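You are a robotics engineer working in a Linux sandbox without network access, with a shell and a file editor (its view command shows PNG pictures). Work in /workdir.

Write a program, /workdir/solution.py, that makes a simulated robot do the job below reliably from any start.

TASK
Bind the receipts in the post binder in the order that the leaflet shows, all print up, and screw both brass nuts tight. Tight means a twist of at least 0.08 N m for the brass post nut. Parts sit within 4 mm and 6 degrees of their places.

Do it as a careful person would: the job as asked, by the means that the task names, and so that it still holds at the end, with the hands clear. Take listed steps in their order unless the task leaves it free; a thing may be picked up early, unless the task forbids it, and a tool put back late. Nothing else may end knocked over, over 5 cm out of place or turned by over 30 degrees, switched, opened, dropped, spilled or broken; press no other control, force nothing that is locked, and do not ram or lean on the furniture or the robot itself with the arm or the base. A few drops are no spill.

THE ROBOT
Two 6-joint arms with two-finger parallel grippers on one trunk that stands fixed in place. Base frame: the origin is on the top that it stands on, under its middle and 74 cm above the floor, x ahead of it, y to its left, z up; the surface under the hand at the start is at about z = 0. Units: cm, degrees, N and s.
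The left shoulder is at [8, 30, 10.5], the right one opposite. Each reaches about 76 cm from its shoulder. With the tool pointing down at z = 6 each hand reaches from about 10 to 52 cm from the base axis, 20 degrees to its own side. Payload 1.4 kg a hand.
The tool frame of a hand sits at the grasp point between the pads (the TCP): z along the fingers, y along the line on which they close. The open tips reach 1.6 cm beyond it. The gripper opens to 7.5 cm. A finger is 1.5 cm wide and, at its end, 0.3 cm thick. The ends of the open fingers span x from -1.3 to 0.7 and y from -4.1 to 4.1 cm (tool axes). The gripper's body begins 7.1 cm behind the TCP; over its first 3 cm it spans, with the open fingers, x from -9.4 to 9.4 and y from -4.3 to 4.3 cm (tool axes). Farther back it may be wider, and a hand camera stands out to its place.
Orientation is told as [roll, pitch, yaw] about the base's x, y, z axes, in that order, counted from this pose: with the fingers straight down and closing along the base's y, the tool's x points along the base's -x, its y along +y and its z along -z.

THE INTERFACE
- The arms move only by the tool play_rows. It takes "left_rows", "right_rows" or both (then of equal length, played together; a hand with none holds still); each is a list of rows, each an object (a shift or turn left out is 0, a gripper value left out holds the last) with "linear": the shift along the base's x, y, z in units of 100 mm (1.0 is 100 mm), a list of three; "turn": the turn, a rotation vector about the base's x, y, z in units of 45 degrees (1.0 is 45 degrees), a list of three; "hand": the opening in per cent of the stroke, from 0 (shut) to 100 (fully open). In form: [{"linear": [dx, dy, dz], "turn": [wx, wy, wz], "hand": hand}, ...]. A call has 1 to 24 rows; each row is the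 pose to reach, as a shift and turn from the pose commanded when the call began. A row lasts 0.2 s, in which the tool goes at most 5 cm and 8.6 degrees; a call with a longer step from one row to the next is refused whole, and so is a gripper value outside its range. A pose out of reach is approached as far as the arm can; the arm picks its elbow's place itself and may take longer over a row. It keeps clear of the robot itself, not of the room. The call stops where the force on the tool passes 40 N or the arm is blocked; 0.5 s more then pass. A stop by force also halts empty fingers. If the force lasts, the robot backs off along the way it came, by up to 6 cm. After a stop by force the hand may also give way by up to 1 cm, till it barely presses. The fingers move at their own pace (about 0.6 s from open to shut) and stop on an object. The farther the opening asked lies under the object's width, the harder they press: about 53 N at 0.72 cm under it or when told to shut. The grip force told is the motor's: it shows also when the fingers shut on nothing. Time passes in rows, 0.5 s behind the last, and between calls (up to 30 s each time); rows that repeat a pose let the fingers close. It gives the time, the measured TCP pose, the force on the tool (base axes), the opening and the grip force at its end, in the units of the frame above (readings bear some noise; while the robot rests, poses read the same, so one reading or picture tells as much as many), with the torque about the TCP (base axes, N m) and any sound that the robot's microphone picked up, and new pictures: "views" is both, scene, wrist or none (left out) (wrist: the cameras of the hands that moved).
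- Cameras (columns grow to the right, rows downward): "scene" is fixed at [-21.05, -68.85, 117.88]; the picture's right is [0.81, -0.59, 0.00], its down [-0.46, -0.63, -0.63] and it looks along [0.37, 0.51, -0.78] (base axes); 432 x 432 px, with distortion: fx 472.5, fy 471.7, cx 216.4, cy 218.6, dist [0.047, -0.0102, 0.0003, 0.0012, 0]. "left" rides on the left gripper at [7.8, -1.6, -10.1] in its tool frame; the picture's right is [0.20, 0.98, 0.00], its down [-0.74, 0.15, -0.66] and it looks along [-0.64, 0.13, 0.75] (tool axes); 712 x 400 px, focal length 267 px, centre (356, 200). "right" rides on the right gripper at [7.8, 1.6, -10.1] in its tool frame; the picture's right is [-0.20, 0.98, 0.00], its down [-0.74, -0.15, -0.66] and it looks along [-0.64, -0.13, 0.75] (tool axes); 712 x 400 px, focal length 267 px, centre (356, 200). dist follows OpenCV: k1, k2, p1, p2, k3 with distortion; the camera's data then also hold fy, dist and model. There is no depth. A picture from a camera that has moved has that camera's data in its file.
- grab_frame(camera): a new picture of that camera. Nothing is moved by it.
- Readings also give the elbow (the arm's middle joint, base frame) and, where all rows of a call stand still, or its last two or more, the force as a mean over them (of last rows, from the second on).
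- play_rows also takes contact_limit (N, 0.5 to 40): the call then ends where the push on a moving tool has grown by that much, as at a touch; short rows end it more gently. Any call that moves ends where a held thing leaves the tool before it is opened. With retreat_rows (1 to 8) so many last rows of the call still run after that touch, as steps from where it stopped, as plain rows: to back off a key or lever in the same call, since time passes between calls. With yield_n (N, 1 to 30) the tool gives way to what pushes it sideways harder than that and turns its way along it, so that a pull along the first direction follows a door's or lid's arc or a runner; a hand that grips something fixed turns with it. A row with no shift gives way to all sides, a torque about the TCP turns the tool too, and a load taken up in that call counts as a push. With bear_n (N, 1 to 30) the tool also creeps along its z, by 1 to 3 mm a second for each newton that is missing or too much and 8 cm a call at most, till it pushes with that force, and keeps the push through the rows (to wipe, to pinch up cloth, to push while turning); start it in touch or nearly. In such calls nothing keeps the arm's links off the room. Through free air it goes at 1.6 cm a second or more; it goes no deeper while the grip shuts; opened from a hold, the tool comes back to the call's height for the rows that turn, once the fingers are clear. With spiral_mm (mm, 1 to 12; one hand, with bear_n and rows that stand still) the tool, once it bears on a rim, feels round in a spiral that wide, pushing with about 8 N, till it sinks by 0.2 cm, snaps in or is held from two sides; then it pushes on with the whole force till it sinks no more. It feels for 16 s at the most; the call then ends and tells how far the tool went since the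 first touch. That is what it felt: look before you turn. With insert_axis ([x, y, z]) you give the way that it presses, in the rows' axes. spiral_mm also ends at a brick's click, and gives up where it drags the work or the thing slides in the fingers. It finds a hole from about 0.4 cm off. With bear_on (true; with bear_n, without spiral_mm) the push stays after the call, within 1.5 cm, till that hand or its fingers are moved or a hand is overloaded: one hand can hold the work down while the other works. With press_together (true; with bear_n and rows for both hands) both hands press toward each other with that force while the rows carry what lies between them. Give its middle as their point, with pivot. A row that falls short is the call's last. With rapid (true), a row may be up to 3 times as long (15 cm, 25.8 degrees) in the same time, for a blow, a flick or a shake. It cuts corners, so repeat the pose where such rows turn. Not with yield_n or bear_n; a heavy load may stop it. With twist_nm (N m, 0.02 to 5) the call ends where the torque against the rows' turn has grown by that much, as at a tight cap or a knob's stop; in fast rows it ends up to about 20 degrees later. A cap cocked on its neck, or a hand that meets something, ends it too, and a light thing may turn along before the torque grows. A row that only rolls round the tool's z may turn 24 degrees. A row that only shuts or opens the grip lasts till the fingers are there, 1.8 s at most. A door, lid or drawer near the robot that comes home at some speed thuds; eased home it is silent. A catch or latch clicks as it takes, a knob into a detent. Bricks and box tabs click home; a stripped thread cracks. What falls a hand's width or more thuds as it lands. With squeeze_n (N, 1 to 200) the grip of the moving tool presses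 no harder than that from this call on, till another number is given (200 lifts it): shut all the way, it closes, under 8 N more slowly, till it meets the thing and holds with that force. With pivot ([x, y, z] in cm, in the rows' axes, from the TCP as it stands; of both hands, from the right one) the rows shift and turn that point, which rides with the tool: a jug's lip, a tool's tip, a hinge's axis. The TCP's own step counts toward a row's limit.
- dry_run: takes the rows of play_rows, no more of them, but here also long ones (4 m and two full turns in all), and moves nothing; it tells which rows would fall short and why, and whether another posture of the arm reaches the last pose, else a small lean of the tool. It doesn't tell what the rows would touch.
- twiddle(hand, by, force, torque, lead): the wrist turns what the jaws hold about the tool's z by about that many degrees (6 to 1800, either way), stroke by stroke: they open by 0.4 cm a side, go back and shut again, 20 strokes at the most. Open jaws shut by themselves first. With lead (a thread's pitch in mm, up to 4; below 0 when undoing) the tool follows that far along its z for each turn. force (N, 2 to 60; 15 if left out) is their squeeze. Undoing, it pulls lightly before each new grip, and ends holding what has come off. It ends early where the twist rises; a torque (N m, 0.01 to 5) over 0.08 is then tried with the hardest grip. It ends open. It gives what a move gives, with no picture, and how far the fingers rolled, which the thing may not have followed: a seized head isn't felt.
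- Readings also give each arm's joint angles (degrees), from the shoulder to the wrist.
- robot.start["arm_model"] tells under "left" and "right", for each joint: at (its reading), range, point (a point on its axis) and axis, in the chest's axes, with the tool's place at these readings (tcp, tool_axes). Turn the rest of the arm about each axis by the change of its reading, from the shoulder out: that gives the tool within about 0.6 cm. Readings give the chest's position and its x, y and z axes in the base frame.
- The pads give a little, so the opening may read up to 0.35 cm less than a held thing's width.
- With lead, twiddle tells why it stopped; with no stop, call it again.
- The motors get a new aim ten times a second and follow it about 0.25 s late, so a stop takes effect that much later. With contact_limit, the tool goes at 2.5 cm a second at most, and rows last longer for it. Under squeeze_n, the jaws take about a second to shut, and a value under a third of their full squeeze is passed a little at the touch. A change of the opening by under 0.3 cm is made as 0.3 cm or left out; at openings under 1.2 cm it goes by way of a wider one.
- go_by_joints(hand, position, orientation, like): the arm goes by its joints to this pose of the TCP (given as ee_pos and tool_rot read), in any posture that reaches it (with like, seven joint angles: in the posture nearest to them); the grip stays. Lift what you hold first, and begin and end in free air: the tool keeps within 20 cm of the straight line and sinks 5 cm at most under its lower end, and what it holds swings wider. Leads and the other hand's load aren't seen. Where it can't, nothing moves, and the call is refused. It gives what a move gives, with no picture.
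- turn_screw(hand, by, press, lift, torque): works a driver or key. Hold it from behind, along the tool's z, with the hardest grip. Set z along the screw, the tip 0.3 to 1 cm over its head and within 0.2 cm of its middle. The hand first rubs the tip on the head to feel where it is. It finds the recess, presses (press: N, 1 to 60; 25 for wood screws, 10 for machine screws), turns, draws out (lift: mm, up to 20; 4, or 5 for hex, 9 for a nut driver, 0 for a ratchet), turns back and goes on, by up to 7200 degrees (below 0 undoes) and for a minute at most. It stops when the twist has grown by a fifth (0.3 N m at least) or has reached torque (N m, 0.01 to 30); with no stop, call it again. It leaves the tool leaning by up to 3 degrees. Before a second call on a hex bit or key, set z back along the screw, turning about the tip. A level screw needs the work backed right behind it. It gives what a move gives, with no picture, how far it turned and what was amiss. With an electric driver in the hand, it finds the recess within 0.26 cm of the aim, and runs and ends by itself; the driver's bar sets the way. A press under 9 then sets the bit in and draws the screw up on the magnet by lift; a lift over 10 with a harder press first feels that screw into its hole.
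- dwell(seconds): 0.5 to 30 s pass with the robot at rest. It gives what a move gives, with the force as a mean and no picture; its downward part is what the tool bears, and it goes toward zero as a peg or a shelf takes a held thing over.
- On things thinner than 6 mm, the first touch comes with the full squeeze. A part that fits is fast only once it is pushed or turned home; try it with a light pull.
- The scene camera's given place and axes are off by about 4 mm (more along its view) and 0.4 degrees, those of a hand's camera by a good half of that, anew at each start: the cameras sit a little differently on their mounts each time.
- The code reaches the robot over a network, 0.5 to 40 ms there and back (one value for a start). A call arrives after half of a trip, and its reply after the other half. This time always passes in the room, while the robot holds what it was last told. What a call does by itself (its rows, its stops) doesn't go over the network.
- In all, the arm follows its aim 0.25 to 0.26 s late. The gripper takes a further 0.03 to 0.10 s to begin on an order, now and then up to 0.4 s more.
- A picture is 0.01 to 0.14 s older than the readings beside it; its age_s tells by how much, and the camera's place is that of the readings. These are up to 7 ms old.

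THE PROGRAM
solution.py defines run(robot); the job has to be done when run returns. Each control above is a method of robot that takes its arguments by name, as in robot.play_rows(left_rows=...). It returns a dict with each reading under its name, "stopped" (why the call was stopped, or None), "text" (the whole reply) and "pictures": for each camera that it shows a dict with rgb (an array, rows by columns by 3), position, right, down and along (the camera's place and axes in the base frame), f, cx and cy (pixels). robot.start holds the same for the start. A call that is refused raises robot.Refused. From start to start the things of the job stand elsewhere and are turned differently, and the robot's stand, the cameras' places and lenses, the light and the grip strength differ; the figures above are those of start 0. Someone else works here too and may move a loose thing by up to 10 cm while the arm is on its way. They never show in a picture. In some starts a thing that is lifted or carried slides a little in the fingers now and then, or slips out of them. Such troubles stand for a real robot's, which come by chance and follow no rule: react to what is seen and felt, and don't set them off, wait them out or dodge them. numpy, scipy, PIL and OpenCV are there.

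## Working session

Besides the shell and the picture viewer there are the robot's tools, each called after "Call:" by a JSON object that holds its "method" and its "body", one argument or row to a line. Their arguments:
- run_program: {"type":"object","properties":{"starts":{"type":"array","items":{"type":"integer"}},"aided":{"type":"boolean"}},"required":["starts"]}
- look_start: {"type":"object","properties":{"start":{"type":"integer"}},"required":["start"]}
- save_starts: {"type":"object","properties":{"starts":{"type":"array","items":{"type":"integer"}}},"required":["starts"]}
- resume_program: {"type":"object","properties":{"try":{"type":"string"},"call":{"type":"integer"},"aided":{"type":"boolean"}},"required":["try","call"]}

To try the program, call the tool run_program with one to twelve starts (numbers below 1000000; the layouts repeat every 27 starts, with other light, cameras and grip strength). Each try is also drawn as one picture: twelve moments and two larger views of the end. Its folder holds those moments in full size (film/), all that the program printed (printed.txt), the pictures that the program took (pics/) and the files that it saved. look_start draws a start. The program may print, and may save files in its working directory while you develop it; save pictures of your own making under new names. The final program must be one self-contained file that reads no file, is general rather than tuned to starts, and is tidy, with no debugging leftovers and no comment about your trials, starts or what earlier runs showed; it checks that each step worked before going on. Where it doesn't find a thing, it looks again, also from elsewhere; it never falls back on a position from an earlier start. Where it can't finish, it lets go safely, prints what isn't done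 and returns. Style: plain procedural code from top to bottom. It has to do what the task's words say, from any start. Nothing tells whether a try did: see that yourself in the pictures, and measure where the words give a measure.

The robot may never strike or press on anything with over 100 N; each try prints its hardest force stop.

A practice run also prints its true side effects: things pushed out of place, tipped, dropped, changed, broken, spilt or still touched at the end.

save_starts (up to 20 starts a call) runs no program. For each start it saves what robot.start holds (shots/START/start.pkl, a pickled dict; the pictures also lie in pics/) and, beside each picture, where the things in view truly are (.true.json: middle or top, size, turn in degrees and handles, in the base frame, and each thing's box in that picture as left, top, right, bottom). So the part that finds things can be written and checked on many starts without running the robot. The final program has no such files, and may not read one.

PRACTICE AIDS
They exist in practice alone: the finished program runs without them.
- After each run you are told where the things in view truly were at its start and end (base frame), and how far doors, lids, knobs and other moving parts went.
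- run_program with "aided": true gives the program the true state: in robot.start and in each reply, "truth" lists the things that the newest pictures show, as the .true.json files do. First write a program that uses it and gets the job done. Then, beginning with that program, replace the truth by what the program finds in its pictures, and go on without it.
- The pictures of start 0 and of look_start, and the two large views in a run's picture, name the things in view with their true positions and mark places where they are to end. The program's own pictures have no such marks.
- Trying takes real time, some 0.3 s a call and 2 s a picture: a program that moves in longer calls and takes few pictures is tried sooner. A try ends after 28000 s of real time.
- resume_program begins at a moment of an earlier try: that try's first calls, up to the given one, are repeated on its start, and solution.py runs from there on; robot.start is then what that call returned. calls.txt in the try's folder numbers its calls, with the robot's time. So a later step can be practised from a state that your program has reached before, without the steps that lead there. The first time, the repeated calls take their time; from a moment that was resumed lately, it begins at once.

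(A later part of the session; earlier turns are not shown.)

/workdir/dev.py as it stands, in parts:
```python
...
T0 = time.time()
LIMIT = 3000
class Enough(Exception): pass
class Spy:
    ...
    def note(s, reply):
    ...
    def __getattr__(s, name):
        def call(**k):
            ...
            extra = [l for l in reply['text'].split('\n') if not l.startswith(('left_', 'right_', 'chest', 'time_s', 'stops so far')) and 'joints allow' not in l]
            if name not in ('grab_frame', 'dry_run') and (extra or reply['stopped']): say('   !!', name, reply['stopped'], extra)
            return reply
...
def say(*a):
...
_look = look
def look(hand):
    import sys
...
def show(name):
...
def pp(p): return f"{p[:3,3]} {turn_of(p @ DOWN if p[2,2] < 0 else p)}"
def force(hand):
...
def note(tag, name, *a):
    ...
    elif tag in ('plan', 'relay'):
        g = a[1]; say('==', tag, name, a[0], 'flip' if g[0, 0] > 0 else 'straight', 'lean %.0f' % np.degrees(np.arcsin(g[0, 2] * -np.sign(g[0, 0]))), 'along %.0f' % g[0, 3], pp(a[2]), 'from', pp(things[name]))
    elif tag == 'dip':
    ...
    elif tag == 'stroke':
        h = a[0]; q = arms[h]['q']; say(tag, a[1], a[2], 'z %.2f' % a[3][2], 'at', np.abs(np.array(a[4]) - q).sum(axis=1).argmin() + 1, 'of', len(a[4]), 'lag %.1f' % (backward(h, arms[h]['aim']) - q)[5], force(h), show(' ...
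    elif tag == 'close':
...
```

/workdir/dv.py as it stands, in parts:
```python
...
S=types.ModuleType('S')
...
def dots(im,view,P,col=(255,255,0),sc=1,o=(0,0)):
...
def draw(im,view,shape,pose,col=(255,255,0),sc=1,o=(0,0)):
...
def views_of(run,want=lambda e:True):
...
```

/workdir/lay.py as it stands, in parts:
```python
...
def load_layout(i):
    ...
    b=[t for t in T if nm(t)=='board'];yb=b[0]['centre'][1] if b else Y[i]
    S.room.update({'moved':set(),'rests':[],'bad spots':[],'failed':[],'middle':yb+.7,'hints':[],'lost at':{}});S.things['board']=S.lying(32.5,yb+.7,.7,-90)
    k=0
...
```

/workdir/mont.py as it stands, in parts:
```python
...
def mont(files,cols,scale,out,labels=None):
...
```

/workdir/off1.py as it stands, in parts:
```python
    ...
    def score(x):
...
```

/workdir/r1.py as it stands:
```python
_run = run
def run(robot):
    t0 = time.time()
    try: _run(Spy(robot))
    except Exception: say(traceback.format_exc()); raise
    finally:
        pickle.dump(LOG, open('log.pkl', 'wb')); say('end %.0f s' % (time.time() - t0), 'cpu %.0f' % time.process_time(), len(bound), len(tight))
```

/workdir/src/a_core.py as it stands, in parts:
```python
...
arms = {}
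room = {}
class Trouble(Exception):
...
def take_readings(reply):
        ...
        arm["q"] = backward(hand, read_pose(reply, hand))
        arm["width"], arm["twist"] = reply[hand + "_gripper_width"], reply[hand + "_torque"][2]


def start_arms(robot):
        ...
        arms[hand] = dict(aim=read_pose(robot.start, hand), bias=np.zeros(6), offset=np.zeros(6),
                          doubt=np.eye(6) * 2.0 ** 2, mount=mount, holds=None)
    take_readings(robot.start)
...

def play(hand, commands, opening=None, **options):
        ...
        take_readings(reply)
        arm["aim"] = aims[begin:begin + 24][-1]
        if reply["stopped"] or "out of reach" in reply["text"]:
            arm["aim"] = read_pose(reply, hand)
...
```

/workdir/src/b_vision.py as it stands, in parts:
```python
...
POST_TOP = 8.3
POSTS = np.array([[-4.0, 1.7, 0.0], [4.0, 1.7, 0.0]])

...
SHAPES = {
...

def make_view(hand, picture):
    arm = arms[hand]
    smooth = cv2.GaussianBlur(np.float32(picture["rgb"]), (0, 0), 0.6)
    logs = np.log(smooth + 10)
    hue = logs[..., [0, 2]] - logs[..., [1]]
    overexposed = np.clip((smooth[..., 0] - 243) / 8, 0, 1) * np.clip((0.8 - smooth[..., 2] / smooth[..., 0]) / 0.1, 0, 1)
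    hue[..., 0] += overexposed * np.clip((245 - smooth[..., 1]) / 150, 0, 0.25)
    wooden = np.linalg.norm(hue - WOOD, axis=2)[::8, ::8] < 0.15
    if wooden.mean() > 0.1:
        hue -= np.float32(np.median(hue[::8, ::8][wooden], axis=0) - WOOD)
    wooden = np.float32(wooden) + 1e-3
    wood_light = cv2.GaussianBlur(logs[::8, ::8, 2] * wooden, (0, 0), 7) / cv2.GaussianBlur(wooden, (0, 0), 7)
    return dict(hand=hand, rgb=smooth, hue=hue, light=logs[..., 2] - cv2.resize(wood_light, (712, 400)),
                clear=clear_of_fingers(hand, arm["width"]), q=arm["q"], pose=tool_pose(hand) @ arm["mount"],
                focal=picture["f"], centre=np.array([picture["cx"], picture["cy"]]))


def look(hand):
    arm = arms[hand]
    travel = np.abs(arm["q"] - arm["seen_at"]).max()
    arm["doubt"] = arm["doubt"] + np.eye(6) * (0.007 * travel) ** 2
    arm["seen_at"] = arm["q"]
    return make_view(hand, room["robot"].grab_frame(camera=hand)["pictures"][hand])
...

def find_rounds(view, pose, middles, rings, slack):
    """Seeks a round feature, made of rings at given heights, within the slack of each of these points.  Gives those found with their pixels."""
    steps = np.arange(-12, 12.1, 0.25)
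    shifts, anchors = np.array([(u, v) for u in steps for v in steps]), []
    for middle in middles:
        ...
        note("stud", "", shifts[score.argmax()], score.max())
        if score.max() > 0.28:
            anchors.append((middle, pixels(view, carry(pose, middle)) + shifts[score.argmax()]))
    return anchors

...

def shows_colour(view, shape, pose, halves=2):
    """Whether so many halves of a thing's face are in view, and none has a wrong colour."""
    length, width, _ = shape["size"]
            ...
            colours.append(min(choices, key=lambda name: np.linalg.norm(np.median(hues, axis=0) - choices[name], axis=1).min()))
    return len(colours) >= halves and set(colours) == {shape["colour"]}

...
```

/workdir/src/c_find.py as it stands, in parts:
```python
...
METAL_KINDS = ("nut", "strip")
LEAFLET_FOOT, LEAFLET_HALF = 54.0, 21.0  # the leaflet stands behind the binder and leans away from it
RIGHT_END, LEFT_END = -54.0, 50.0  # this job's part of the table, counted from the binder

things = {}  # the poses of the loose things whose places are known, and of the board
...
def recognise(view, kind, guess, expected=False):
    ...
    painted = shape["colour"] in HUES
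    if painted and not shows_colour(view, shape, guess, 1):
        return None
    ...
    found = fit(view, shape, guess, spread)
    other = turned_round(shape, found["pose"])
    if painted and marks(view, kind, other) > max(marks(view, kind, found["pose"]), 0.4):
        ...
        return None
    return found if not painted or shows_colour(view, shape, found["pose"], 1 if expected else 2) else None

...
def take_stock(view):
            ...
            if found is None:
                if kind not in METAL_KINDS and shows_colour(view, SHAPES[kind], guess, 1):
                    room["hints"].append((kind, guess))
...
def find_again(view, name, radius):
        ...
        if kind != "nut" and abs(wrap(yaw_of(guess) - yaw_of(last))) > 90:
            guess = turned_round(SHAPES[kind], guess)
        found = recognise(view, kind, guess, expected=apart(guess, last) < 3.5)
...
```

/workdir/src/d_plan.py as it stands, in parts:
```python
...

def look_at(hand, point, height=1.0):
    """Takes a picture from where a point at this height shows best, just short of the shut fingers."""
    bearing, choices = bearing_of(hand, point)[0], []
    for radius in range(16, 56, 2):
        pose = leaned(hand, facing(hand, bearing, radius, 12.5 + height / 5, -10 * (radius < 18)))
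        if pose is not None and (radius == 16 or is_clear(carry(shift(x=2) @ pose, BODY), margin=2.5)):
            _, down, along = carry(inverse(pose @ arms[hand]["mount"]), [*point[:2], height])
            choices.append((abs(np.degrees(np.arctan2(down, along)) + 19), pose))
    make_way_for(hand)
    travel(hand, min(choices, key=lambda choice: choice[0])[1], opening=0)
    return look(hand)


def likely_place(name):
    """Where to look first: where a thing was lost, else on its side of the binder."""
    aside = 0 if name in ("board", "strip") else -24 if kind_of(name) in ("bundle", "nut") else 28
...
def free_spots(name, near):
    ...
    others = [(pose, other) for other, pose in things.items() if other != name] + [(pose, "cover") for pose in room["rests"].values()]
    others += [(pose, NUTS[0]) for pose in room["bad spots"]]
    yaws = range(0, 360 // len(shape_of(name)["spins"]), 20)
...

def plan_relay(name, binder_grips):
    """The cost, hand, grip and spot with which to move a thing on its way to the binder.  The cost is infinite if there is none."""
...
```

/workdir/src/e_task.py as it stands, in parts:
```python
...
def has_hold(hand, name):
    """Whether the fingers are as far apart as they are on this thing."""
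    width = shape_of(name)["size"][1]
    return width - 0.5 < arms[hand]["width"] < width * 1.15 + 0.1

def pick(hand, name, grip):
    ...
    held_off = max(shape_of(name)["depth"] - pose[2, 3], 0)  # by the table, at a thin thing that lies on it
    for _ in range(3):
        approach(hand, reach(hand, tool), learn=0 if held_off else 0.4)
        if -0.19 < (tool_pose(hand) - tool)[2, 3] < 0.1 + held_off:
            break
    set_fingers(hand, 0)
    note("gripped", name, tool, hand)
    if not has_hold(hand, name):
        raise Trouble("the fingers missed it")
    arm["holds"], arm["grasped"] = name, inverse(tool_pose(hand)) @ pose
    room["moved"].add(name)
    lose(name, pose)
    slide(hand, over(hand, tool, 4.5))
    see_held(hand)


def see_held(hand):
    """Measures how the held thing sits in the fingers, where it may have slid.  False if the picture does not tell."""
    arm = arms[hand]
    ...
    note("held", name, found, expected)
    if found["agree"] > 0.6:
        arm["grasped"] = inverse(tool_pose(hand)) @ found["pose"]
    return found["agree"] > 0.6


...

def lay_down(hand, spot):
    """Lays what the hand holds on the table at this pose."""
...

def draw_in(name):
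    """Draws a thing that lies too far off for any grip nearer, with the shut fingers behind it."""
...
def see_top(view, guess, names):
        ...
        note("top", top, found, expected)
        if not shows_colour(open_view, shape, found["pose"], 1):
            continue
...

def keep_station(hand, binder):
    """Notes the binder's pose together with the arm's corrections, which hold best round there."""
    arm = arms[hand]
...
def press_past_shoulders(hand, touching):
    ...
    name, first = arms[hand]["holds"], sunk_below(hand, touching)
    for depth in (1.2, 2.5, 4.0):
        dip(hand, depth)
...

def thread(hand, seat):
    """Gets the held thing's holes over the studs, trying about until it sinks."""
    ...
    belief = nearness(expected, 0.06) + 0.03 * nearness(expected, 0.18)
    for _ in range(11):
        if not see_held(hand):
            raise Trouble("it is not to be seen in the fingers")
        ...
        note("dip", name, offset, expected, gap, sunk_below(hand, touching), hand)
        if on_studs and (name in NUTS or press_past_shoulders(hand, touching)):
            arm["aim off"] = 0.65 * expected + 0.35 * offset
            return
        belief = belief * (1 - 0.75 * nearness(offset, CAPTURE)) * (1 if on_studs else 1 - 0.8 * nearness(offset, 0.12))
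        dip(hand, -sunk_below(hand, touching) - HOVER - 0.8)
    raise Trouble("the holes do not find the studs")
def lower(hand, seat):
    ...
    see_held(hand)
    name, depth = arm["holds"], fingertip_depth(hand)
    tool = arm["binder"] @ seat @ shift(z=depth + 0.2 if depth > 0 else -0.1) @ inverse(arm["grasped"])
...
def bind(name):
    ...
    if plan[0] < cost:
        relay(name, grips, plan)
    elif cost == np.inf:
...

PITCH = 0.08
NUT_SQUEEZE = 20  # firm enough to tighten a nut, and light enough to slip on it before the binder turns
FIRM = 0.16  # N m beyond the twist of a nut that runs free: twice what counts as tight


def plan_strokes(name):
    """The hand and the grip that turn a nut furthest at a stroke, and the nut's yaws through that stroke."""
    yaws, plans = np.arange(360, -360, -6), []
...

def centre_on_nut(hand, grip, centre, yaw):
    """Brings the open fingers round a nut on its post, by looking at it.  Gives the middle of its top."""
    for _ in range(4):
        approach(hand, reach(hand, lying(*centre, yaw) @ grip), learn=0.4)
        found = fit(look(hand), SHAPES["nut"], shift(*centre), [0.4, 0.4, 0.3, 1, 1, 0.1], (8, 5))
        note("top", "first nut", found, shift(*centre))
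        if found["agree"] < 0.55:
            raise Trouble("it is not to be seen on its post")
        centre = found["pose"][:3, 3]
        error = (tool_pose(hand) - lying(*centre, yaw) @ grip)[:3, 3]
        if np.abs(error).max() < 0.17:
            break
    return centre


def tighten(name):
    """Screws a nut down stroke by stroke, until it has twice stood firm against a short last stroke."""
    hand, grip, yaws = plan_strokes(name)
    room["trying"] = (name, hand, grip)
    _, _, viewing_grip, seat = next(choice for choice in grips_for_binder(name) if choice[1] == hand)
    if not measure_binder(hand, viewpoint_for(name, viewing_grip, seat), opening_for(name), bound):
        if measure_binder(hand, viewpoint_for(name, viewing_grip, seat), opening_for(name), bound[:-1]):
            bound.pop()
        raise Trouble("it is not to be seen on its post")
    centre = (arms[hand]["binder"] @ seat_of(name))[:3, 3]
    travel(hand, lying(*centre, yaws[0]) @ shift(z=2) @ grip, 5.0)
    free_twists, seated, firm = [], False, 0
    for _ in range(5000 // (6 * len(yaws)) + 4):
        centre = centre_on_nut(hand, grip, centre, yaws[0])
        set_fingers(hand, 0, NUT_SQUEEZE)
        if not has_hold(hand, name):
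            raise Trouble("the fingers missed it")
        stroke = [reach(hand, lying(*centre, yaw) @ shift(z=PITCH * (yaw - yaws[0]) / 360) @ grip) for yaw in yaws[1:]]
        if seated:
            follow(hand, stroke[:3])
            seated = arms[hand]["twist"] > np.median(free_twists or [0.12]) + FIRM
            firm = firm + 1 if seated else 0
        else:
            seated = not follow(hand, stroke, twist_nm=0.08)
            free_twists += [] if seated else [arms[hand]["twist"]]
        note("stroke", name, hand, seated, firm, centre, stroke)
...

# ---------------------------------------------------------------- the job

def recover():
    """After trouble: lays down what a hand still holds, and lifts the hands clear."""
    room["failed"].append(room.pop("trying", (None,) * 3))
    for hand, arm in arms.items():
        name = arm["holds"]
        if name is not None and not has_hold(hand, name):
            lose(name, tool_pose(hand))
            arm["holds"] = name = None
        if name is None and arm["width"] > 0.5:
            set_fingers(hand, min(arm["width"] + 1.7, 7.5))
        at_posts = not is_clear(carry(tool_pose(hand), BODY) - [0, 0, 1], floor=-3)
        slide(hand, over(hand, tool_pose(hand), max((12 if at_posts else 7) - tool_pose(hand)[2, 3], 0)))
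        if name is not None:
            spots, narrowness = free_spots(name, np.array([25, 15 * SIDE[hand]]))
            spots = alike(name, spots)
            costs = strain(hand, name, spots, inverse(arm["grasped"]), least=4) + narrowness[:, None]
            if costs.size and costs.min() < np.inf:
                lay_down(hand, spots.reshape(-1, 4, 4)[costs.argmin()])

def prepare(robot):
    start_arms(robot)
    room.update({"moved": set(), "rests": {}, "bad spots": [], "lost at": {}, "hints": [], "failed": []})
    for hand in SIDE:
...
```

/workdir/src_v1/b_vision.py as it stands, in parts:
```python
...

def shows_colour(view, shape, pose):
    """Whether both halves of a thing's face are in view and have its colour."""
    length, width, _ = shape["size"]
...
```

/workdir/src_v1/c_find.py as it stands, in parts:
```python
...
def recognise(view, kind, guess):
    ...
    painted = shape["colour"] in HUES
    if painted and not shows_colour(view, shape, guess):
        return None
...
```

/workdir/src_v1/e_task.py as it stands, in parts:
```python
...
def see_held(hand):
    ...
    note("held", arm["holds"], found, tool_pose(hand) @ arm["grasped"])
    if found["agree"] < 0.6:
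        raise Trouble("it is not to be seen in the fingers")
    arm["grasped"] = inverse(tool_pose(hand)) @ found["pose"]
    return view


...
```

```bash
cd /workdir && python3 - <<'E'
def edit(p,pairs):
    s=open(p).read()
    for a,b in pairs:
        assert s.count(a)==1,(p,s.count(a),a[:70])
        s=s.replace(a,b)
    open(p,'w').write(s)
def between(p,a,b,new):
    s=open(p).read();i=s.index(a);j=s.index(b,i);open(p,'w').write(s[:i]+new+s[j:])
open('ed.py','w').write('''def edit(p,pairs):
    p='/workdir/src/'+p if '/' not in p and p[1]=='_' else p
    s=open(p).read()
    for a,b in pairs:
        assert s.count(a)==1,(p,s.count(a),a[:70])
        s=s.replace(a,b)
    open(p,'w').write(s)
def between(p,a,b,new):
    p='/workdir/src/'+p
    s=open(p).read();i=s.index(a);j=s.index(b,i);open(p,'w').write(s[:i]+new+s[j:])
''')
from ed import *
edit('a_core.py',[('''arm["width"], arm["twist"] = reply[hand + "_gripper_width"], reply[hand + "_torque"][2]''','''arm["width"], arm["squeeze"] = reply[hand + "_gripper_width"], reply[hand + "_grasp_force"]'''),
('''doubt=np.eye(6) * 2.0 ** 2, mount=mount, holds=None)''','''doubt=np.eye(6) * 2.0 ** 2, mount=mount, cast=np.zeros(2), holds=None)'''),
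('''        arm["aim"] = aims[begin:begin + 24][-1]
''','''        arm["aim"], arm["stopped by"] = aims[begin:begin + 24][-1], reply["stopped"] or ""
''')])
between('b_vision.py','def make_view','def look(hand)','''def make_view(hand, picture):
    """A picture with its camera's pose, its colours freed of the cast that the table shows, and its light set against the table's."""
    arm = arms[hand]
    pose, centre = tool_pose(hand) @ arm["mount"], np.array([picture["cx"], picture["cy"]])
    smooth = cv2.GaussianBlur(np.float32(picture["rgb"]), (0, 0), 0.6)
    logs = np.log(smooth + 10)
    hue = logs[..., [0, 2]] - logs[..., [1]]
    overexposed = np.clip((smooth[..., 0] - 243) / 8, 0, 1) * np.clip((0.8 - smooth[..., 2] / smooth[..., 0]) / 0.1, 0, 1)
    hue[..., 0] += overexposed * np.clip((245 - smooth[..., 1]) / 150, 0, 0.25)
    wooden = np.linalg.norm(hue - WOOD, axis=2)[::8, ::8] < 0.15
    rays = np.dstack([*np.meshgrid(np.arange(0, 712, 8) - centre[0], np.arange(0, 400, 8) - centre[1]), np.full(wooden.shape, picture["f"])])
    ahead, _, up = np.moveaxis(rays @ pose[:3, :3].T, -1, 0)
    table = wooden & (np.abs(pose[0, 3] - pose[2, 3] * ahead / np.minimum(up, -1) - LEAFLET_FOOT / 2) < LEAFLET_FOOT / 2)
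    if table.mean() > 0.1:
        arm["cast"] = np.median(hue[::8, ::8][table], axis=0) - WOOD
    wooden = np.float32(wooden) + 1e-3
    wood_light = cv2.GaussianBlur(logs[::8, ::8, 2] * wooden, (0, 0), 7) / cv2.GaussianBlur(wooden, (0, 0), 7)
    return dict(hand=hand, rgb=smooth, hue=hue - np.float32(arm["cast"]), light=logs[..., 2] - cv2.resize(wood_light, (712, 400)),
                clear=clear_of_fingers(hand, arm["width"]), q=arm["q"], pose=pose, focal=picture["f"], centre=centre)


''')
edit('b_vision.py',[('''POSTS = np.array([[-4.0''','''LEAFLET_FOOT, LEAFLET_HALF = 54.0, 21.0  # the leaflet stands behind the binder and leans away from it
RIGHT_END, LEFT_END = -54.0, 50.0  # this job's part of the table, counted from the binder
POSTS = np.array([[-4.0'''),
('''def find_rounds(view, pose, middles, rings, slack):
    """Seeks a round feature, made of rings at given heights, within the slack of each of these points.  Gives those found with their pixels."""''',
'''def find_rounds(view, pose, middles, rings, slack, least=0.3):
    """Seeks a round feature, made of rings at given heights, near each of these points.  Gives those found with their pixels."""'''),
('''    shifts, anchors = np.array([(u, v) for u in steps for v in steps]), []''','''    shifts, anchors, scores = np.array([(u, v) for u in steps for v in steps]), [], []'''),
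('''        if score.max() > 0.28:
            anchors.append((middle, pixels(view, carry(pose, middle)) + shifts[score.argmax()]))
    return anchors''','''        if seen[score.argmax()].mean() > 0.6:
            scores.append(score.max())
        if score.max() > 0.28:
            anchors.append((middle, pixels(view, carry(pose, middle)) + shifts[score.argmax()]))
    return anchors if scores and np.mean(scores) > least else []'''),
('''def shows_colour(view, shape, pose, halves=2):
    """Whether so many halves of a thing's face are in view, and none has a wrong colour."""''','''def shows_colour(view, shape, pose):
    """Whether a half of a thing's face is in view, and neither half has a wrong colour."""'''),
('''    return len(colours) >= halves and set(colours) == {shape["colour"]}''','''    return set(colours) == {shape["colour"]}''')])
edit('c_find.py',[('''LEAFLET_FOOT, LEAFLET_HALF = 54.0, 21.0  # the leaflet stands behind the binder and leans away from it
RIGHT_END, LEFT_END = -54.0, 50.0  # this job's part of the table, counted from the binder
''',''),("shows_colour(view, shape, guess, 1)","shows_colour(view, shape, guess)"),(''', found["pose"], 1 if expected else 2)''',''', found["pose"])'''),("SHAPES[kind], guess, 1)","SHAPES[kind], guess)")])
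between('d_plan.py','def look_at','def likely_place','''def look_at(hand, point, height=1.0):
    """Takes a picture from where a point at this height shows best: just short of the shut fingers, or else beside them."""
    bearing, choices = bearing_of(hand, point)[0], []
    for swing, radius in [(0, radius) for radius in range(16, 56, 2)] + [(-30, 16), (30, 16)]:
        pose = leaned(hand, facing(hand, bearing + swing, radius, 12.5 + height / 5, -10 * (radius < 18)))
        if pose is not None and ((swing, radius) == (0, 16) or is_clear(carry(shift(x=2) @ pose, BODY), margin=2.5)):
            _, down, along = carry(inverse(pose @ arms[hand]["mount"]), [*point[:2], height])
            miss = abs(np.degrees(np.arctan2(down, along)) + 19)
            choices.append((9 + miss / 5 if swing else miss, pose))
    make_way_for(hand)
    travel(hand, min(choices, key=lambda choice: choice[0])[1], opening=0)
    return look(hand)


''')
edit('d_plan.py',[("[(pose, NUTS[0]) for pose in room[\"bad spots\"]]","[(shift(*point), NUTS[0]) for point in room[\"clutter\"]]"),
('''def plan_relay(''','''def clutter_at(view, name, spot):
    """The points on and round a spot for a thing at which the picture shows something else than the table or that thing."""
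    length, width, height = shape_of(name)["size"]
    ahead = length / 2 + 1.4 * ("card" in name)
    points = carry(spot, [(x, y, 0.8 - height) for x in np.arange(-length / 2 - 0.6, ahead + 0.7, 0.4)
                          for y in np.arange(-width / 2 - 0.8, width / 2 + 0.9, 0.4)])
    at = pixels(view, points)[None]
    taken = np.max([sample(likeness(view, colour), at)[0] for colour in [*HUES, "brass"]], axis=0) > 0.75
    return points[taken & (sample(view["clear"], at)[0] > 0.99) & (gap_to(points[:, None], things[name], name) > 2.5)]


def plan_relay(''')])
edit('e_task.py',[
('''    return width - 0.5 < arms[hand]["width"] < width * 1.15 + 0.1''','''    return width - 0.5 < arms[hand]["width"] < width * 1.15 + 0.1 and arms[hand]["squeeze"] > 5'''),
('''"""Whether the fingers are as far apart as they are on this thing."""''','''"""Whether the fingers press, and are as far apart as they are on this thing."""'''),
('''    for _ in range(3):
        approach(hand, reach(hand, tool), learn=0 if held_off else 0.4)
        if -0.19 < (tool_pose(hand) - tool)[2, 3] < 0.1 + held_off:
            break
    set_fingers(hand, 0)
''','''    bias = arm["bias"]
    for _ in range(3):
        approach(hand, reach(hand, tool), learn=0 if held_off else 0.4)
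        too_high = (tool_pose(hand) - tool)[2, 3] - held_off
        if -0.19 - held_off < too_high < 0.1:
            break
    if too_high > 0.4:
        note("gripped", name, tool, hand)
        arm["bias"] = bias
        raise Trouble("the fingers do not get down beside it")
    set_fingers(hand, 0)
'''),
('''    arm["holds"], arm["grasped"] = name, inverse(tool_pose(hand)) @ pose
''','''    arm["holds"], arm["grasped"], arm["took at"] = name, inverse(tool_pose(hand)) @ pose, tool_pose(hand)
'''),
('''where it may have slid.  False if the picture does not tell."""''','''where it may have slid.  Gives the view, or None if that does not tell."""'''),
('''    if found["agree"] > 0.6:
        arm["grasped"] = inverse(tool_pose(hand)) @ found["pose"]
    return found["agree"] > 0.6
''','''    if found["agree"] < 0.6:
        return None
    arm["grasped"] = inverse(tool_pose(hand)) @ found["pose"]
    return view
'''),
("shows_colour(open_view, shape, found[\"pose\"], 1)","shows_colour(open_view, shape, found[\"pose\"])"),
("for depth in (1.2, 2.5, 4.0):","for depth in (1.2, 2.5):"),
('''    for _ in range(11):
        if not see_held(hand):''','''    for _ in range(7):
        if see_held(hand) is None:'''),
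('''        if on_studs and (name in NUTS or press_past_shoulders(hand, touching)):
''','''        if on_studs and (name in NUTS or press_past_shoulders(hand, touching)):
            if not is_threaded(hand, touching):
                arm.pop("binder")
                raise Trouble("it went down beside the posts")
'''),
('''def thread(hand, seat):''','''def is_threaded(hand, touching):
    """Whether the studs show above the held thing's holes.  A nut has to have stopped at the thread."""
    arm = arms[hand]
    view = see_held(hand)
    if arm["holds"] in NUTS:
        return sunk_below(hand, touching) < 0.8
    studs = carry(tool_pose(hand) @ arm["grasped"], shape_of(arm["holds"])["holes"])
    studs[:, 2] = carry(arm["binder"], STUD_MIDDLES)[:, 2]
    return view is not None and len(find_rounds(view, np.eye(4), studs, STUD_RINGS, 0.7, least=0.35)) > 0


def thread(hand, seat):'''),
('''    see_held(hand)
    name, depth =''','''    name, depth ='''),
('''            keep_station(hand, binder)
            bound.append(name)''','''            keep_station(hand, binder)
            bound.append(name)'''),
('''"rests": {}, "bad spots": [],''','''"rests": {}, "clutter": [],'''),
])
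between('e_task.py','def lay_down','def draw_in','''def lay_down(hand, tool):
    """Takes the tool to a pose at which what it holds lies on the table or on a rest, and lets go."""
    arm = arms[hand]
    name, above = arm["holds"], over(hand, tool, 4.5)
    travel(hand, above)
    if not has_hold(hand, name):
        raise Trouble("it slipped out of the fingers")
    approach(hand, reach(hand, tool), learn=0)
    set_fingers(hand, opening_for(name))
    pose = tool @ arm["grasped"]
    arm["holds"], things[name] = None, levelled(pose, min(lying_heights(kind_of(name)), key=lambda top: abs(top + 0.3 - pose[2, 3])))
    slide(hand, above)


def relay(name, hand, grip, spot):
    """Moves a thing to a spot from which it is easier to take, if a look at that spot shows it to be bare."""
    view, points = look_at(hand, spot[:3, 3]), carry(spot, footprint(name))
    take_stock(view)
    for other in [other for other in things if other != "board" and gap_to(points, things[other], other) < 4]:
        seen = find_again(view, other, 3)
        things[other] = things[other] if seen is None else seen
    clutter = clutter_at(view, name, spot)
    note("relay", name, hand, grip, spot, len(clutter))
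    if len(clutter) > 8:
        room["clutter"] += list(clutter[::8])
        return
    pick(hand, name, grip)
    room["clutter"].append(spot[:3, 3])
    lay_down(hand, shift(z=fingertip_depth(hand)) @ spot @ inverse(arms[hand]["grasped"]))
    room["clutter"].clear()


''')
edit('e_task.py',[("relay(name, grips, plan)","relay(name, *plan[1:])")])
between('e_task.py','PITCH = 0.08','def plan_strokes','''PITCH = 0.08
# The squeeze in N and the twist in N m with which a nut is run down, and with which it is tightened.
# The second twist is about twice what counts as tight, and less than it takes to turn the binder.
RUNNING, TIGHTENING = (20, 0.08), (27, 0.15)


''')
between('e_task.py','def centre_on_nut','# ---------------------------------------------------------------- the job','''def centre_on_nut(hand, grip, centre, yaw):
    """Brings the open fingers round a nut on its post, by looking at it.  Gives the middle of its top."""
    approach(hand, reach(hand, lying(*centre, yaw) @ grip), learn=0.4)
    found = fit(look(hand), SHAPES["nut"], shift(*centre), [0.4, 0.4, 0.3, 1, 1, 0.1], (8, 5))
    note("top", "first nut", found, shift(*centre))
    if found["agree"] < 0.5:
        raise Trouble("it is not to be seen on its post")
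    tool = lying(*found["pose"][:3, 3], yaw) @ grip
    for _ in range(3):
        if np.abs(tool_pose(hand) - tool)[:3, 3].max() > 0.2:
            approach(hand, reach(hand, tool), learn=0.4)
    return found["pose"][:3, 3]


def tighten(name):
    """Screws a nut down stroke by stroke, until it has twice stood firm against a slow and short last stroke."""
    hand, grip, yaws = plan_strokes(name)
    arm, room["trying"] = arms[hand], (name, hand, grip)
    seat = levelled(seat_of(name) @ turn(z=np.median(yaws) - yaw_of(things["board"] @ seat_of(name))), seat_of(name)[2, 3])
    if not measure_binder(hand, viewpoint_for(name, grip, seat), opening_for(name), bound):
        if measure_binder(hand, viewpoint_for(name, grip, seat), opening_for(name), bound[:-1]):
            bound.pop()
        raise Trouble("it is not to be seen on its post")
    centre = (arm["binder"] @ seat_of(name))[:3, 3]
    travel(hand, lying(*centre, yaws[0]) @ shift(z=2) @ grip, 5.0)
    stops = 0
    for _ in range(3600 // (6 * len(yaws)) + 5):
        squeeze, twist = TIGHTENING if stops else RUNNING
        centre = centre_on_nut(hand, grip, centre, yaws[0])
        set_fingers(hand, 0, squeeze)
        if not has_hold(hand, name):
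            raise Trouble("the fingers missed it")
        turned = -np.arange(2, 22, 2) if stops else yaws[1:] - yaws[0]
        stroke = [reach(hand, lying(*centre, yaws[0] + angle) @ shift(z=PITCH * angle / 360) @ grip) for angle in turned]
        follow(hand, stroke, twist_nm=twist)
        stops = stops + 1 if "torque" in arm["stopped by"] else 0
        note("stroke", name, hand, stops, centre, stroke)
        set_fingers(hand, 5.0)
        if stops == 3:
            tight.append(name)
            return slide(hand, over(hand, tool_pose(hand), 3.5))
        reached = np.abs(np.array(stroke) - arm["q"]).sum(axis=1).argmin()
        follow(hand, [reach(hand, lying(*centre, yaws[0] + angle) @ shift(z=0.3) @ grip) for angle in turned[reached::-1]])
    raise Trouble("it does not get tight")


''')
between('e_task.py','def recover','def prepare','''def recover():
    """After trouble: lifts the hands clear, and puts what a hand still holds back where it took it."""
    room["failed"].append(room.pop("trying", (None,) * 3))
    for hand, arm in arms.items():
        name = arm["holds"]
        if name is not None and not has_hold(hand, name):
            lose(name, tool_pose(hand))
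            arm["holds"] = name = None
        if name is None and arm["width"] > 0.5:
            set_fingers(hand, min(arm["width"] + 1.7, 7.5))
        at_posts = not is_clear(carry(tool_pose(hand), BODY) - [0, 0, 1], floor=-3)
        slide(hand, over(hand, tool_pose(hand), max((12 if at_posts else 7) - tool_pose(hand)[2, 3], 0)))
        if name is not None:
            lay_down(hand, shift(z=0.1) @ arm["took at"])


''')
edit('dev.py',[("""say(tag, a[1], a[2], 'z %.2f' % a[3][2], 'at', np.abs(np.array(a[4]) - q).sum(axis=1).argmin() + 1, 'of', len(a[4]), 'lag %.1f' % (backward(h, arms[h]['aim']) - q)[5], force(h), show('board'))""",
"""say(tag, a[1], 'z %.2f' % a[2][2], 'at', np.abs(np.array(a[3]) - q).sum(axis=1).argmin() + 1, 'of', len(a[3]), force(h), show('board'))"""),("'from', pp(things[name]))","'from', pp(things[name]), *a[3:])"),("LIMIT = 3000","LIMIT = 3600"),
("(extra or reply['stopped']):","(extra or reply['stopped']) and 'torque grew' not in reply['text']:")])
E
sed -i "s/'bad spots'/'clutter'/" lay.py; ./mk r1.py && python3 why.py 029_start54 bundle 183 192 | grep 'ag 0.9' | cut -c1-200; grep -n 'arm.pop("binder")' src/e_task.py
```

```text
183 [ 61.72 -26.66   0.9 ] 110 -> [ 61.74 -26.79   1.14] [ -0.96   0.1  104.9 ] ag 0.94 seen 1.00 marks 2.04 0.11 (True, True) [-0.26  0.6 ]
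192 [ 62.5  -26.83   0.9 ] 100 -> [ 61.96 -26.71   1.75] [ -1.56  -0.35 104.79] ag 0.94 seen 1.00 marks 2.04 0.09 (True, True) [-0.26  0.6 ]
343:                arm.pop("binder")
```

```bash
cd /workdir && python3 - <<'E'
from ed import *
edit('e_task.py',[('''                arm.pop("binder")
''',''),('''    seat = levelled(seat_of(name) @ turn(z=np.median(yaws) - yaw_of(things["board"] @ seat_of(name))), seat_of(name)[2, 3])''','''    seat = seat_of(name) @ turn(z=np.median(yaws) - yaw_of(things["board"]))''')])
E
cat > t45.py <<'E'
from lay import *
rng=np.random.default_rng(0);ims=[]
for run in sys.argv[1:]:
    i=int(run.split('start')[1]);res=[]
    for v in views_of(run,lambda e:e['tag'] in('look_at','survey') and not e['bound']):
        arms=dict(S.arms);load_layout(i);S.arms.update(arms)
        mid=v['pose'][:3,3]+22*v['pose'][:3,2];name='cover'
        ray=S.carry(v['pose'],[0,-.34,1])-v['pose'][:3,3];mid=v['pose'][:3,3]-ray*v['pose'][2,3]/ray[2]
        spots,c=S.free_spots(name,mid[:2]);k=np.flatnonzero((S.apart(spots,S.shift(*mid))<6)&(c<7))
        for j in rng.permutation(k)[:2]:
            cl=S.clutter_at(v,name,spots[j]);res.append(len(cl))
            if len(cl)>8 and len(ims)<6:
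                im=v['raw'][...,::-1].copy();dots(im,v,cl);draw(im,v,S.SHAPES[name],spots[j],(0,255,0));ims.append(im)
    print(run,res)
if ims: mont(ims,2,.8,'v/a.png')
E
python3 t45.py 029_start54 029_start59 029_start61 018_start27 018_start29 018_start30 018_start32 018_start38 018_start41 018_start44 018_start51 | cut -c1-250
```

```text
029_start54 [0, 0]
029_start59 []Traceback (most recent call last):
  File "/workdir/t45.py", line 6, in <module>
    arms=dict(S.arms);load_layout(i);S.arms.update(arms)
                      ~~~~~~~~~~~^^^
  File "/workdir/lay.py", line 19, in load_layout
    f=f'/workdir/layouts/{i%27}.json';T=json.load(open(f)) if os.path.exists(f) else truths.load(i)
                                                                                     ~~~~~~~~~~~^^^
  File "/workdir/truths.py", line 5, in load
    for t in json.load(open(f'shots/{i}/pics/000_{c}.true.json'))['things']:
                       ~~~~^^^^^^^^^^^^^^^^^^^^^^^^^^^^^^^^^^^^^
FileNotFoundError: [Errno 2] No such file or directory: 'shots/61/pics/000_scene.true.json'
```

```bash
cd /workdir && sed -i "s/i=int(run.split('start')\[1\])/i=int(run.split('start')[1])%27/; s/<6)&(c<7))/<11)\&(c<9))/" t45.py && python3 t45.py 029_start54 029_start59 029_start61 018_start27 018_start29 018_start30 018_start32 018_start38 018_start41 018_start44 018_start51 | cut -c1-250
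```

```text
029_start54 [0, 0]
029_start59 [0, 0, 0, 0, 0, 0, 0, 0, 0, 0]
029_start61 [0, 0, 0, 0, 0, 0]
018_start27 [0, 0]
018_start29 [0, 0, 0, 0, 0, 0, 0, 0]
018_start30 [0, 0, 0, 0, 0, 0, 0, 0, 0, 0, 0, 0, 0, 0]
018_start32 [0, 0, 0, 0, 0, 0, 0, 0, 0, 0]
018_start38 [0, 0, 0, 0]
018_start41 [0, 4, 0, 0, 2, 0, 0, 0, 82, 0, 121, 0, 27, 0, 421, 548, 4, 4, 9, 0]
018_start44 [0, 0, 0, 0, 0, 0, 0, 0, 0, 0, 0, 0, 0, 0, 0, 0]
018_start51 [1, 1, 0, 0, 0, 0, 0, 0, 0, 0, 0, 0, 0, 0, 0, 0, 0, 0]
```

View /workdir/v/a.png

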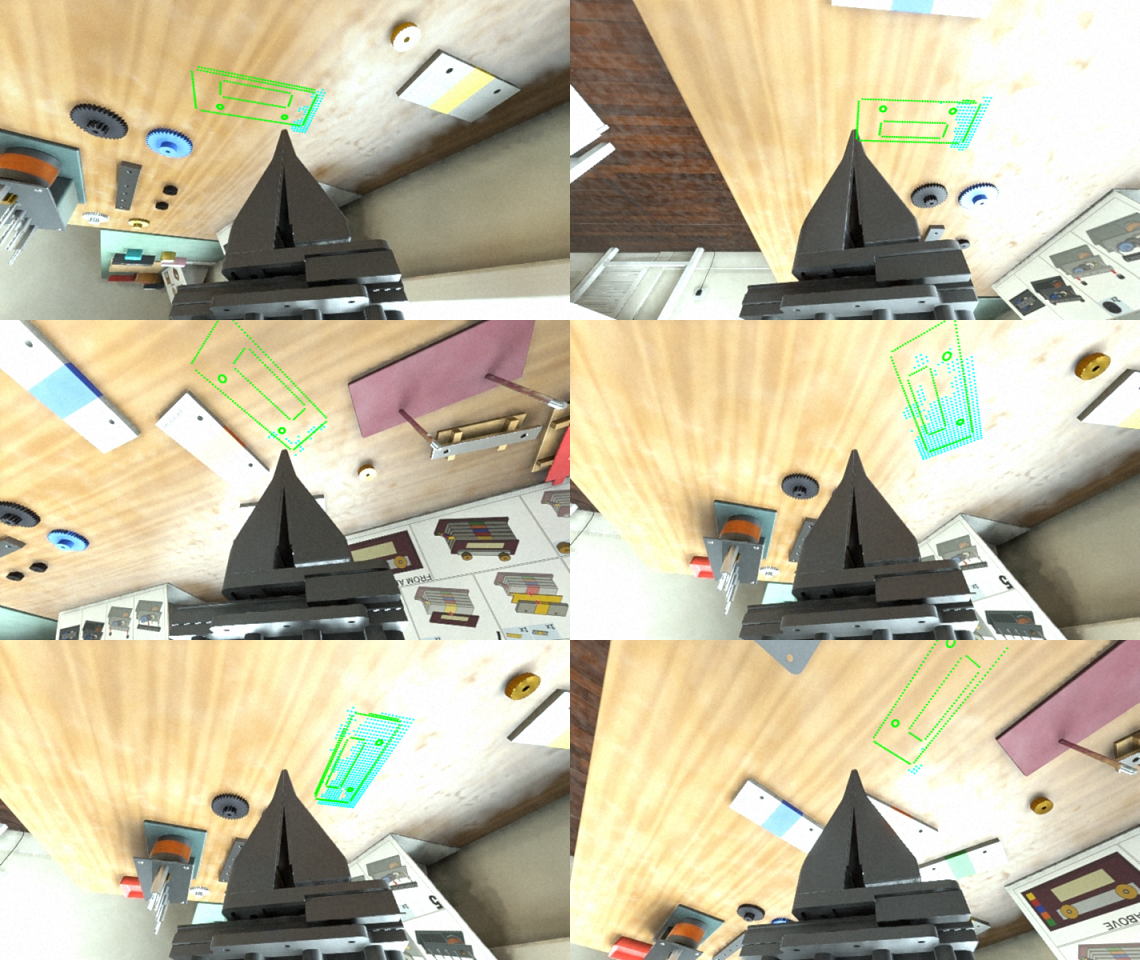

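```bash
cd /workdir && ./mk r1.py
```

```text
(no output)
```

Call:
{"method": "run_program", "body": {
  "starts": [81,86,65,68,71,77,55,56,57,60,63,78],
  "aided": true
}}

```text
start 81: the program crashed; ended at 1628 s after 797 calls; force stops 0; side effects: rb nut1 is still touched; picture: runs/031_start81/film.png
truly, at the start (base frame, cm): green tab card middle [24.2, 39.5, 1.4], turned 9.0 degrees; green banded receipt bundle middle [39.1, -38.7, 0.5], turned 35.0 degrees; orange tab card middle [47.6, 31.4, 1.4], turned -11.0 degrees; orange banded receipt bundle middle [22.5, -25.1, 0.5], turned 23.0 degrees; blue tab card middle [26.8, 22.5, 1.4], turned 9.0 degrees; blue banded receipt bundle middle [61.9, -27.4, 0.5], turned 103.0 degrees; red tab card middle [46.0, 23.0, 1.4], turned -11.0 degrees; red banded receipt bundle middle [17.6, 0.3, 0.5], turned -56.0 degrees; yellow tab card middle [25.5, 31.0, 1.4], turned 9.0 degrees; yellow banded receipt bundle middle [41.6, -14.4, 0.5], turned 10.0 degrees; binder front cover middle [48.5, 40.0, 1.6], turned -11.0 degrees; steel clamp strip middle [49.0, -3.0, 1.6], turned -117.0 degrees; brass post nut middle [45.6, -24.4, 0.7], turned -151.0 degrees; brass post nut middle [37.8, -26.4, 0.7], turned -145.0 degrees; card rest middle [46.9, 31.6, 0.7], turned -101.0 degrees; card rest middle [24.8, 30.9, 0.7], turned -81.0 degrees
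truly, at the end (base frame, cm): green tab card middle [32.4, 2.3, 0.8], turned -91.0 degrees; green banded receipt bundle middle [32.4, 3.1, 1.3], turned -91.0 degrees; orange banded receipt bundle middle [32.5, 3.1, 2.4], turned -91.0 degrees; blue banded receipt bundle middle [32.5, 3.0, 3.5], turned -91.0 degrees; red tab card middle [32.5, 2.4, 4.0], turned -91.0 degrees; red banded receipt bundle middle [32.5, 3.0, 4.6], turned -91.0 degrees; yellow tab card middle [32.5, 2.4, 5.1], turned -91.0 degrees; yellow banded receipt bundle middle [32.5, 3.1, 5.7], turned -91.0 degrees; binder front cover middle [32.5, 3.1, 6.4], turned -91.0 degrees; steel clamp strip middle [34.2, 3.0, 6.9], turned -91.0 degrees; brass post nut middle [45.6, -24.4, 0.7], turned -151.0 degrees; brass post nut middle [34.3, 7.0, 8.0], turned 24.0 degrees; binder back board middle [32.5, 2.4, 4.1], turned -91.0 degrees; black gear middle [25.5, -58.0, 1.0], turned -90.0 degrees; bar rest middle [49.1, -3.0, 0.7], turned -117.0 degrees; blue gear middle [33.5, -58.0, 0.9], turned -90.0 degrees
green card - another grip is needed
blue bundle - a move was stopped
blue bundle - a move was stopped
first nut - it does not get tight
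first nut - it does not get tight
Traceback (most recent call last):
  File "solution.py", line 1735, in run
    try: _run(Spy(robot))
         ~~~~^^^^^^^^^^^^
  File "solution.py", line 1653, in run
    attempt(tighten if name in bound else bind, name)
    ~~~~~~~^^^^^^^^^^^^^^^^^^^^^^^^^^^^^^^^^^^^^^^^^^
  File "solution.py", line 1623, in attempt
    step(*arguments)
    ~~~~^^^^^^^^^^^^
  File "solution.py", line 1579, in tighten
    set_fingers(hand, 5.0)
    ~~~~~~~~~~~^^^^^^^^^^^
  File "solution.py", line 257, in set_fingers
    play(hand, [backward(hand, arms[hand]["aim"])], opening, squeeze_n=squeeze)
    ~~~~^^^^^^^^^^^^^^^^^^^^^^^^^^^^^^^^^^^^^^^^^^^^^^^^^^^^^^^^^^^^^^^^^^^^^^^
  File "solution.py", line 181, in play
    reply = room["robot"].play_rows(**{hand + "_rows": rows}, **options)
  File "solution.py", line 1684, in call
    if time.time() - T0 > LIMIT: raise Enough()
                                 ^^^^^^^^^^^^^^
<run_path>.Enough

start 86: the program ran to its end; ended at 1978 s after 1001 calls; force stops 0; side effects: none; picture: runs/031_start86/film.png
truly, at the start (base frame, cm): green tab card middle [14.9, 61.0, 1.4], turned 23.0 degrees; green banded receipt bundle middle [48.3, -2.1, 0.5], turned -109.0 degrees; orange tab card middle [47.2, 51.8, 1.4], turned 0.0 degrees; orange banded receipt bundle middle [16.9, 11.4, 0.5], turned 12.0 degrees; blue tab card middle [21.6, 45.1, 1.4], turned 23.0 degrees; blue banded receipt bundle middle [33.4, -4.5, 0.5], turned -70.0 degrees; red tab card middle [47.2, 43.2, 1.4], turned 0.0 degrees; red banded receipt bundle middle [19.1, -10.2, 0.5], turned 140.0 degrees; yellow tab card middle [18.3, 53.1, 1.4], turned 23.0 degrees; yellow banded receipt bundle middle [42.5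, 12.3, 0.5], turned 9.0 degrees; binder front cover middle [46.5, 60.4, 1.6], turned 0.0 degrees; steel clamp strip middle [40.6, 31.4, 1.6], turned -89.0 degrees; brass post nut middle [61.0, 2.0, 0.7], turned 165.0 degrees; brass post nut middle [51.4, -14.3, 0.7], turned -101.0 degrees; bar rest middle [40.6, 31.4, 0.7], turned -89.0 degrees; binder back board middle [32.5, 27.4, 4.1], turned -90.0 degrees
truly, at the end (base frame, cm): green tab card middle [32.5, 27.2, 0.8], turned -90.0 degrees; green banded receipt bundle middle [32.4, 27.9, 1.3], turned -91.0 degrees; orange tab card middle [32.5, 27.2, 1.9], turned -91.0 degrees; orange banded receipt bundle middle [32.5, 27.9, 2.4], turned -91.0 degrees; blue tab card middle [32.4, 27.2, 3.0], turned -91.0 degrees; blue banded receipt bundle middle [32.4, 27.9, 3.5], turned -90.0 degrees; red tab card middle [32.5, 27.2, 4.0], turned -90.0 degrees; red banded receipt bundle middle [32.5, 28.0, 4.6], turned -90.0 degrees; yellow tab card middle [32.4, 27.2, 5.1], turned -91.0 degrees; yellow banded receipt bundle middle [32.4, 28.0, 5.7], turned -91.0 degrees; binder front cover middle [32.4, 28.0, 6.4], turned -90.0 degrees; steel clamp strip middle [34.1, 27.9, 6.9], turned 89.0 degrees; brass post nut middle [61.0, 2.0, 0.7], turned 165.0 degrees; brass post nut middle [34.3, 30.9, 8.1], turned 48.0 degrees; black gear middle [25.5, -33.0, 1.0], turned -90.0 degrees; card rest middle [17.6, 52.8, 0.7], turned -67.0 degrees
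first nut - the binder is not to be seen
first nut - the binder is not to be seen
first nut - it is not to be found
first nut - it is not to be found
first nut - it is not to be found
first nut - it is not to be found
first nut - it is not to be found
first nut - it is not to be seen on its post
first nut - it is not to be found
Not done: first nut is not on the posts; second nut is not on the posts

start 65: the program ran to its end; ended at 84 s after 61 calls; force stops 0; side effects: none; picture: runs/031_start65/film.png
truly, at the start (base frame, cm): green tab card middle [15.4, 65.0, 1.4], turned 12.0 degrees; green banded receipt bundle middle [44.4, 18.1, 0.5], turned -138.0 degrees; orange tab card middle [47.8, 64.4, 1.4], turned -9.0 degrees; orange banded receipt bundle middle [28.1, 14.7, 0.5], turned 0.0 degrees; blue tab card middle [19.1, 48.2, 1.4], turned 12.0 degrees; blue banded receipt bundle middle [59.7, -4.3, 0.5], turned 79.0 degrees; red tab card middle [46.4, 55.9, 1.4], turned -9.0 degrees; red banded receipt bundle middle [20.3, 26.8, 0.5], turned -11.0 degrees; yellow tab card middle [17.2, 56.6, 1.4], turned 12.0 degrees; yellow banded receipt bundle middle [29.5, 6.3, 0.5], turned -4.0 degrees; binder front cover middle [48.5, 73.0, 1.6], turned -9.0 degrees; steel clamp strip middle [48.2, 37.4, 1.6], turned -114.0 degrees; brass post nut middle [43.4, -1.4, 0.7], turned -142.0 degrees; blue gear middle [33.5, -23.0, 0.9], turned -90.0 degrees; binder back board middle [32.5, 37.4, 4.1], turned -90.0 degrees; bar rest middle [48.2, 37.4, 0.7], turned -114.0 degrees
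truly, at the end (base frame, cm): green tab card middle [15.4, 65.0, 1.4], turned 12.0 degrees; green banded receipt bundle middle [44.4, 18.1, 0.5], turned -138.0 degrees; orange tab card middle [47.8, 64.4, 1.4], turned -9.0 degrees; orange banded receipt bundle middle [28.1, 14.7, 0.5], turned 0.0 degrees; blue tab card middle [19.1, 48.2, 1.4], turned 12.0 degrees; blue banded receipt bundle middle [59.7, -4.3, 0.5], turned 79.0 degrees; red tab card middle [46.4, 55.9, 1.4], turned -9.0 degrees; red banded receipt bundle middle [20.3, 26.8, 0.5], turned -11.0 degrees; yellow tab card middle [17.2, 56.6, 1.4], turned 12.0 degrees; yellow banded receipt bundle middle [29.5, 6.3, 0.5], turned -4.0 degrees; binder front cover middle [48.5, 73.0, 1.6], turned -9.0 degrees; steel clamp strip middle [48.2, 37.4, 1.6], turned -114.0 degrees; brass post nut middle [29.1, -6.8, 0.7], turned -178.0 degrees; brass post nut middle [43.4, -1.4, 0.7], turned -142.0 degrees; black gear middle [25.5, -23.0, 1.0], turned -90.0 degrees; card rest middle [16.5, 56.4, 0.7], turned -78.0 degrees
green card - the binder is out of reach
green card - the binder is out of reach
green card - the binder is out of reach
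green card - the binder is out of reach
green card - the binder is out of reach
green card - the binder is out of reach
green card - the binder is out of reach
green card - the binder is out of reach
green card - the binder is out of reach
green card - the binder is out of reach
green card - the binder is out of reach
green card - the binder is out of reach
Not done: green card is not on the posts; green bundle is not on the posts; orange card is not on the posts; orange bundle is not on the posts; blue card is not on the posts; blue bundle is not on the posts; red card is not on the posts; red bundle is not on the posts; yellow card is not on the posts; yellow bundle is not on the posts; cover is not on the posts; strip is not on the posts; first nut is not on the posts; second nut is not on the posts

start 68: the program ran to its end; ended at 122 s after 68 calls; force stops 0; side effects: none; picture: runs/031_start68/film.png
truly, at the start (base frame, cm): green tab card middle [17.2, 11.4, 1.4], turned 22.0 degrees; green banded receipt bundle middle [44.0, -44.8, 0.5], turned 73.0 degrees; orange tab card middle [47.2, 1.8, 1.4], turned 0.0 degrees; orange banded receipt bundle middle [29.6, -46.7, 0.5], turned 11.0 degrees; blue tab card middle [23.6, -4.6, 1.4], turned 22.0 degrees; blue banded receipt bundle middle [17.4, -56.3, 0.5], turned -2.0 degrees; red tab card middle [47.2, -6.8, 1.4], turned 0.0 degrees; red banded receipt bundle middle [20.2, -18.6, 0.5], turned 25.0 degrees; yellow tab card middle [20.4, 3.4, 1.4], turned 22.0 degrees; yellow banded receipt bundle middle [59.1, -55.7, 0.5], turned 14.0 degrees; binder front cover middle [46.5, 10.4, 1.6], turned 0.0 degrees; steel clamp strip middle [41.9, -18.1, 1.6], turned -101.0 degrees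; brass post nut middle [41.1, -31.1, 0.7], turned 87.0 degrees; brass post nut middle [47.6, -55.7, 0.7], turned -49.0 degrees; small stamp wheel middle [45.0, 30.5, 1.5], turned -70.0 degrees; small red stamp middle [30.5, 26.5, 2.9], turned -83.0 degrees
truly, at the end (base frame, cm): green tab card middle [17.2, 11.4, 1.4], turned 22.0 degrees; green banded receipt bundle middle [44.0, -44.8, 0.5], turned 73.0 degrees; orange tab card middle [47.2, 1.8, 1.4], turned 0.0 degrees; orange banded receipt bundle middle [29.6, -46.7, 0.5], turned 11.0 degrees; blue tab card middle [23.6, -4.6, 1.4], turned 22.0 degrees; blue banded receipt bundle middle [17.4, -56.3, 0.5], turned -2.0 degrees; red tab card middle [47.2, -6.8, 1.4], turned 0.0 degrees; red banded receipt bundle middle [20.2, -18.6, 0.5], turned 25.0 degrees; yellow tab card middle [20.4, 3.4, 1.4], turned 22.0 degrees; yellow banded receipt bundle middle [59.1, -55.7, 0.5], turned 14.0 degrees; binder front cover middle [46.5, 10.4, 1.6], turned 0.0 degrees; steel clamp strip middle [41.9, -18.1, 1.6], turned -101.0 degrees; brass post nut middle [41.1, -31.1, 0.7], turned 87.0 degrees; brass post nut middle [47.6, -55.7, 0.7], turned -49.0 degrees; small red stamp middle [30.5, 26.5, 2.9], turned -83.0 degrees; small black stamp middle [23.0, 26.5, 2.9], turned -83.0 degrees
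green card - the binder is out of reach
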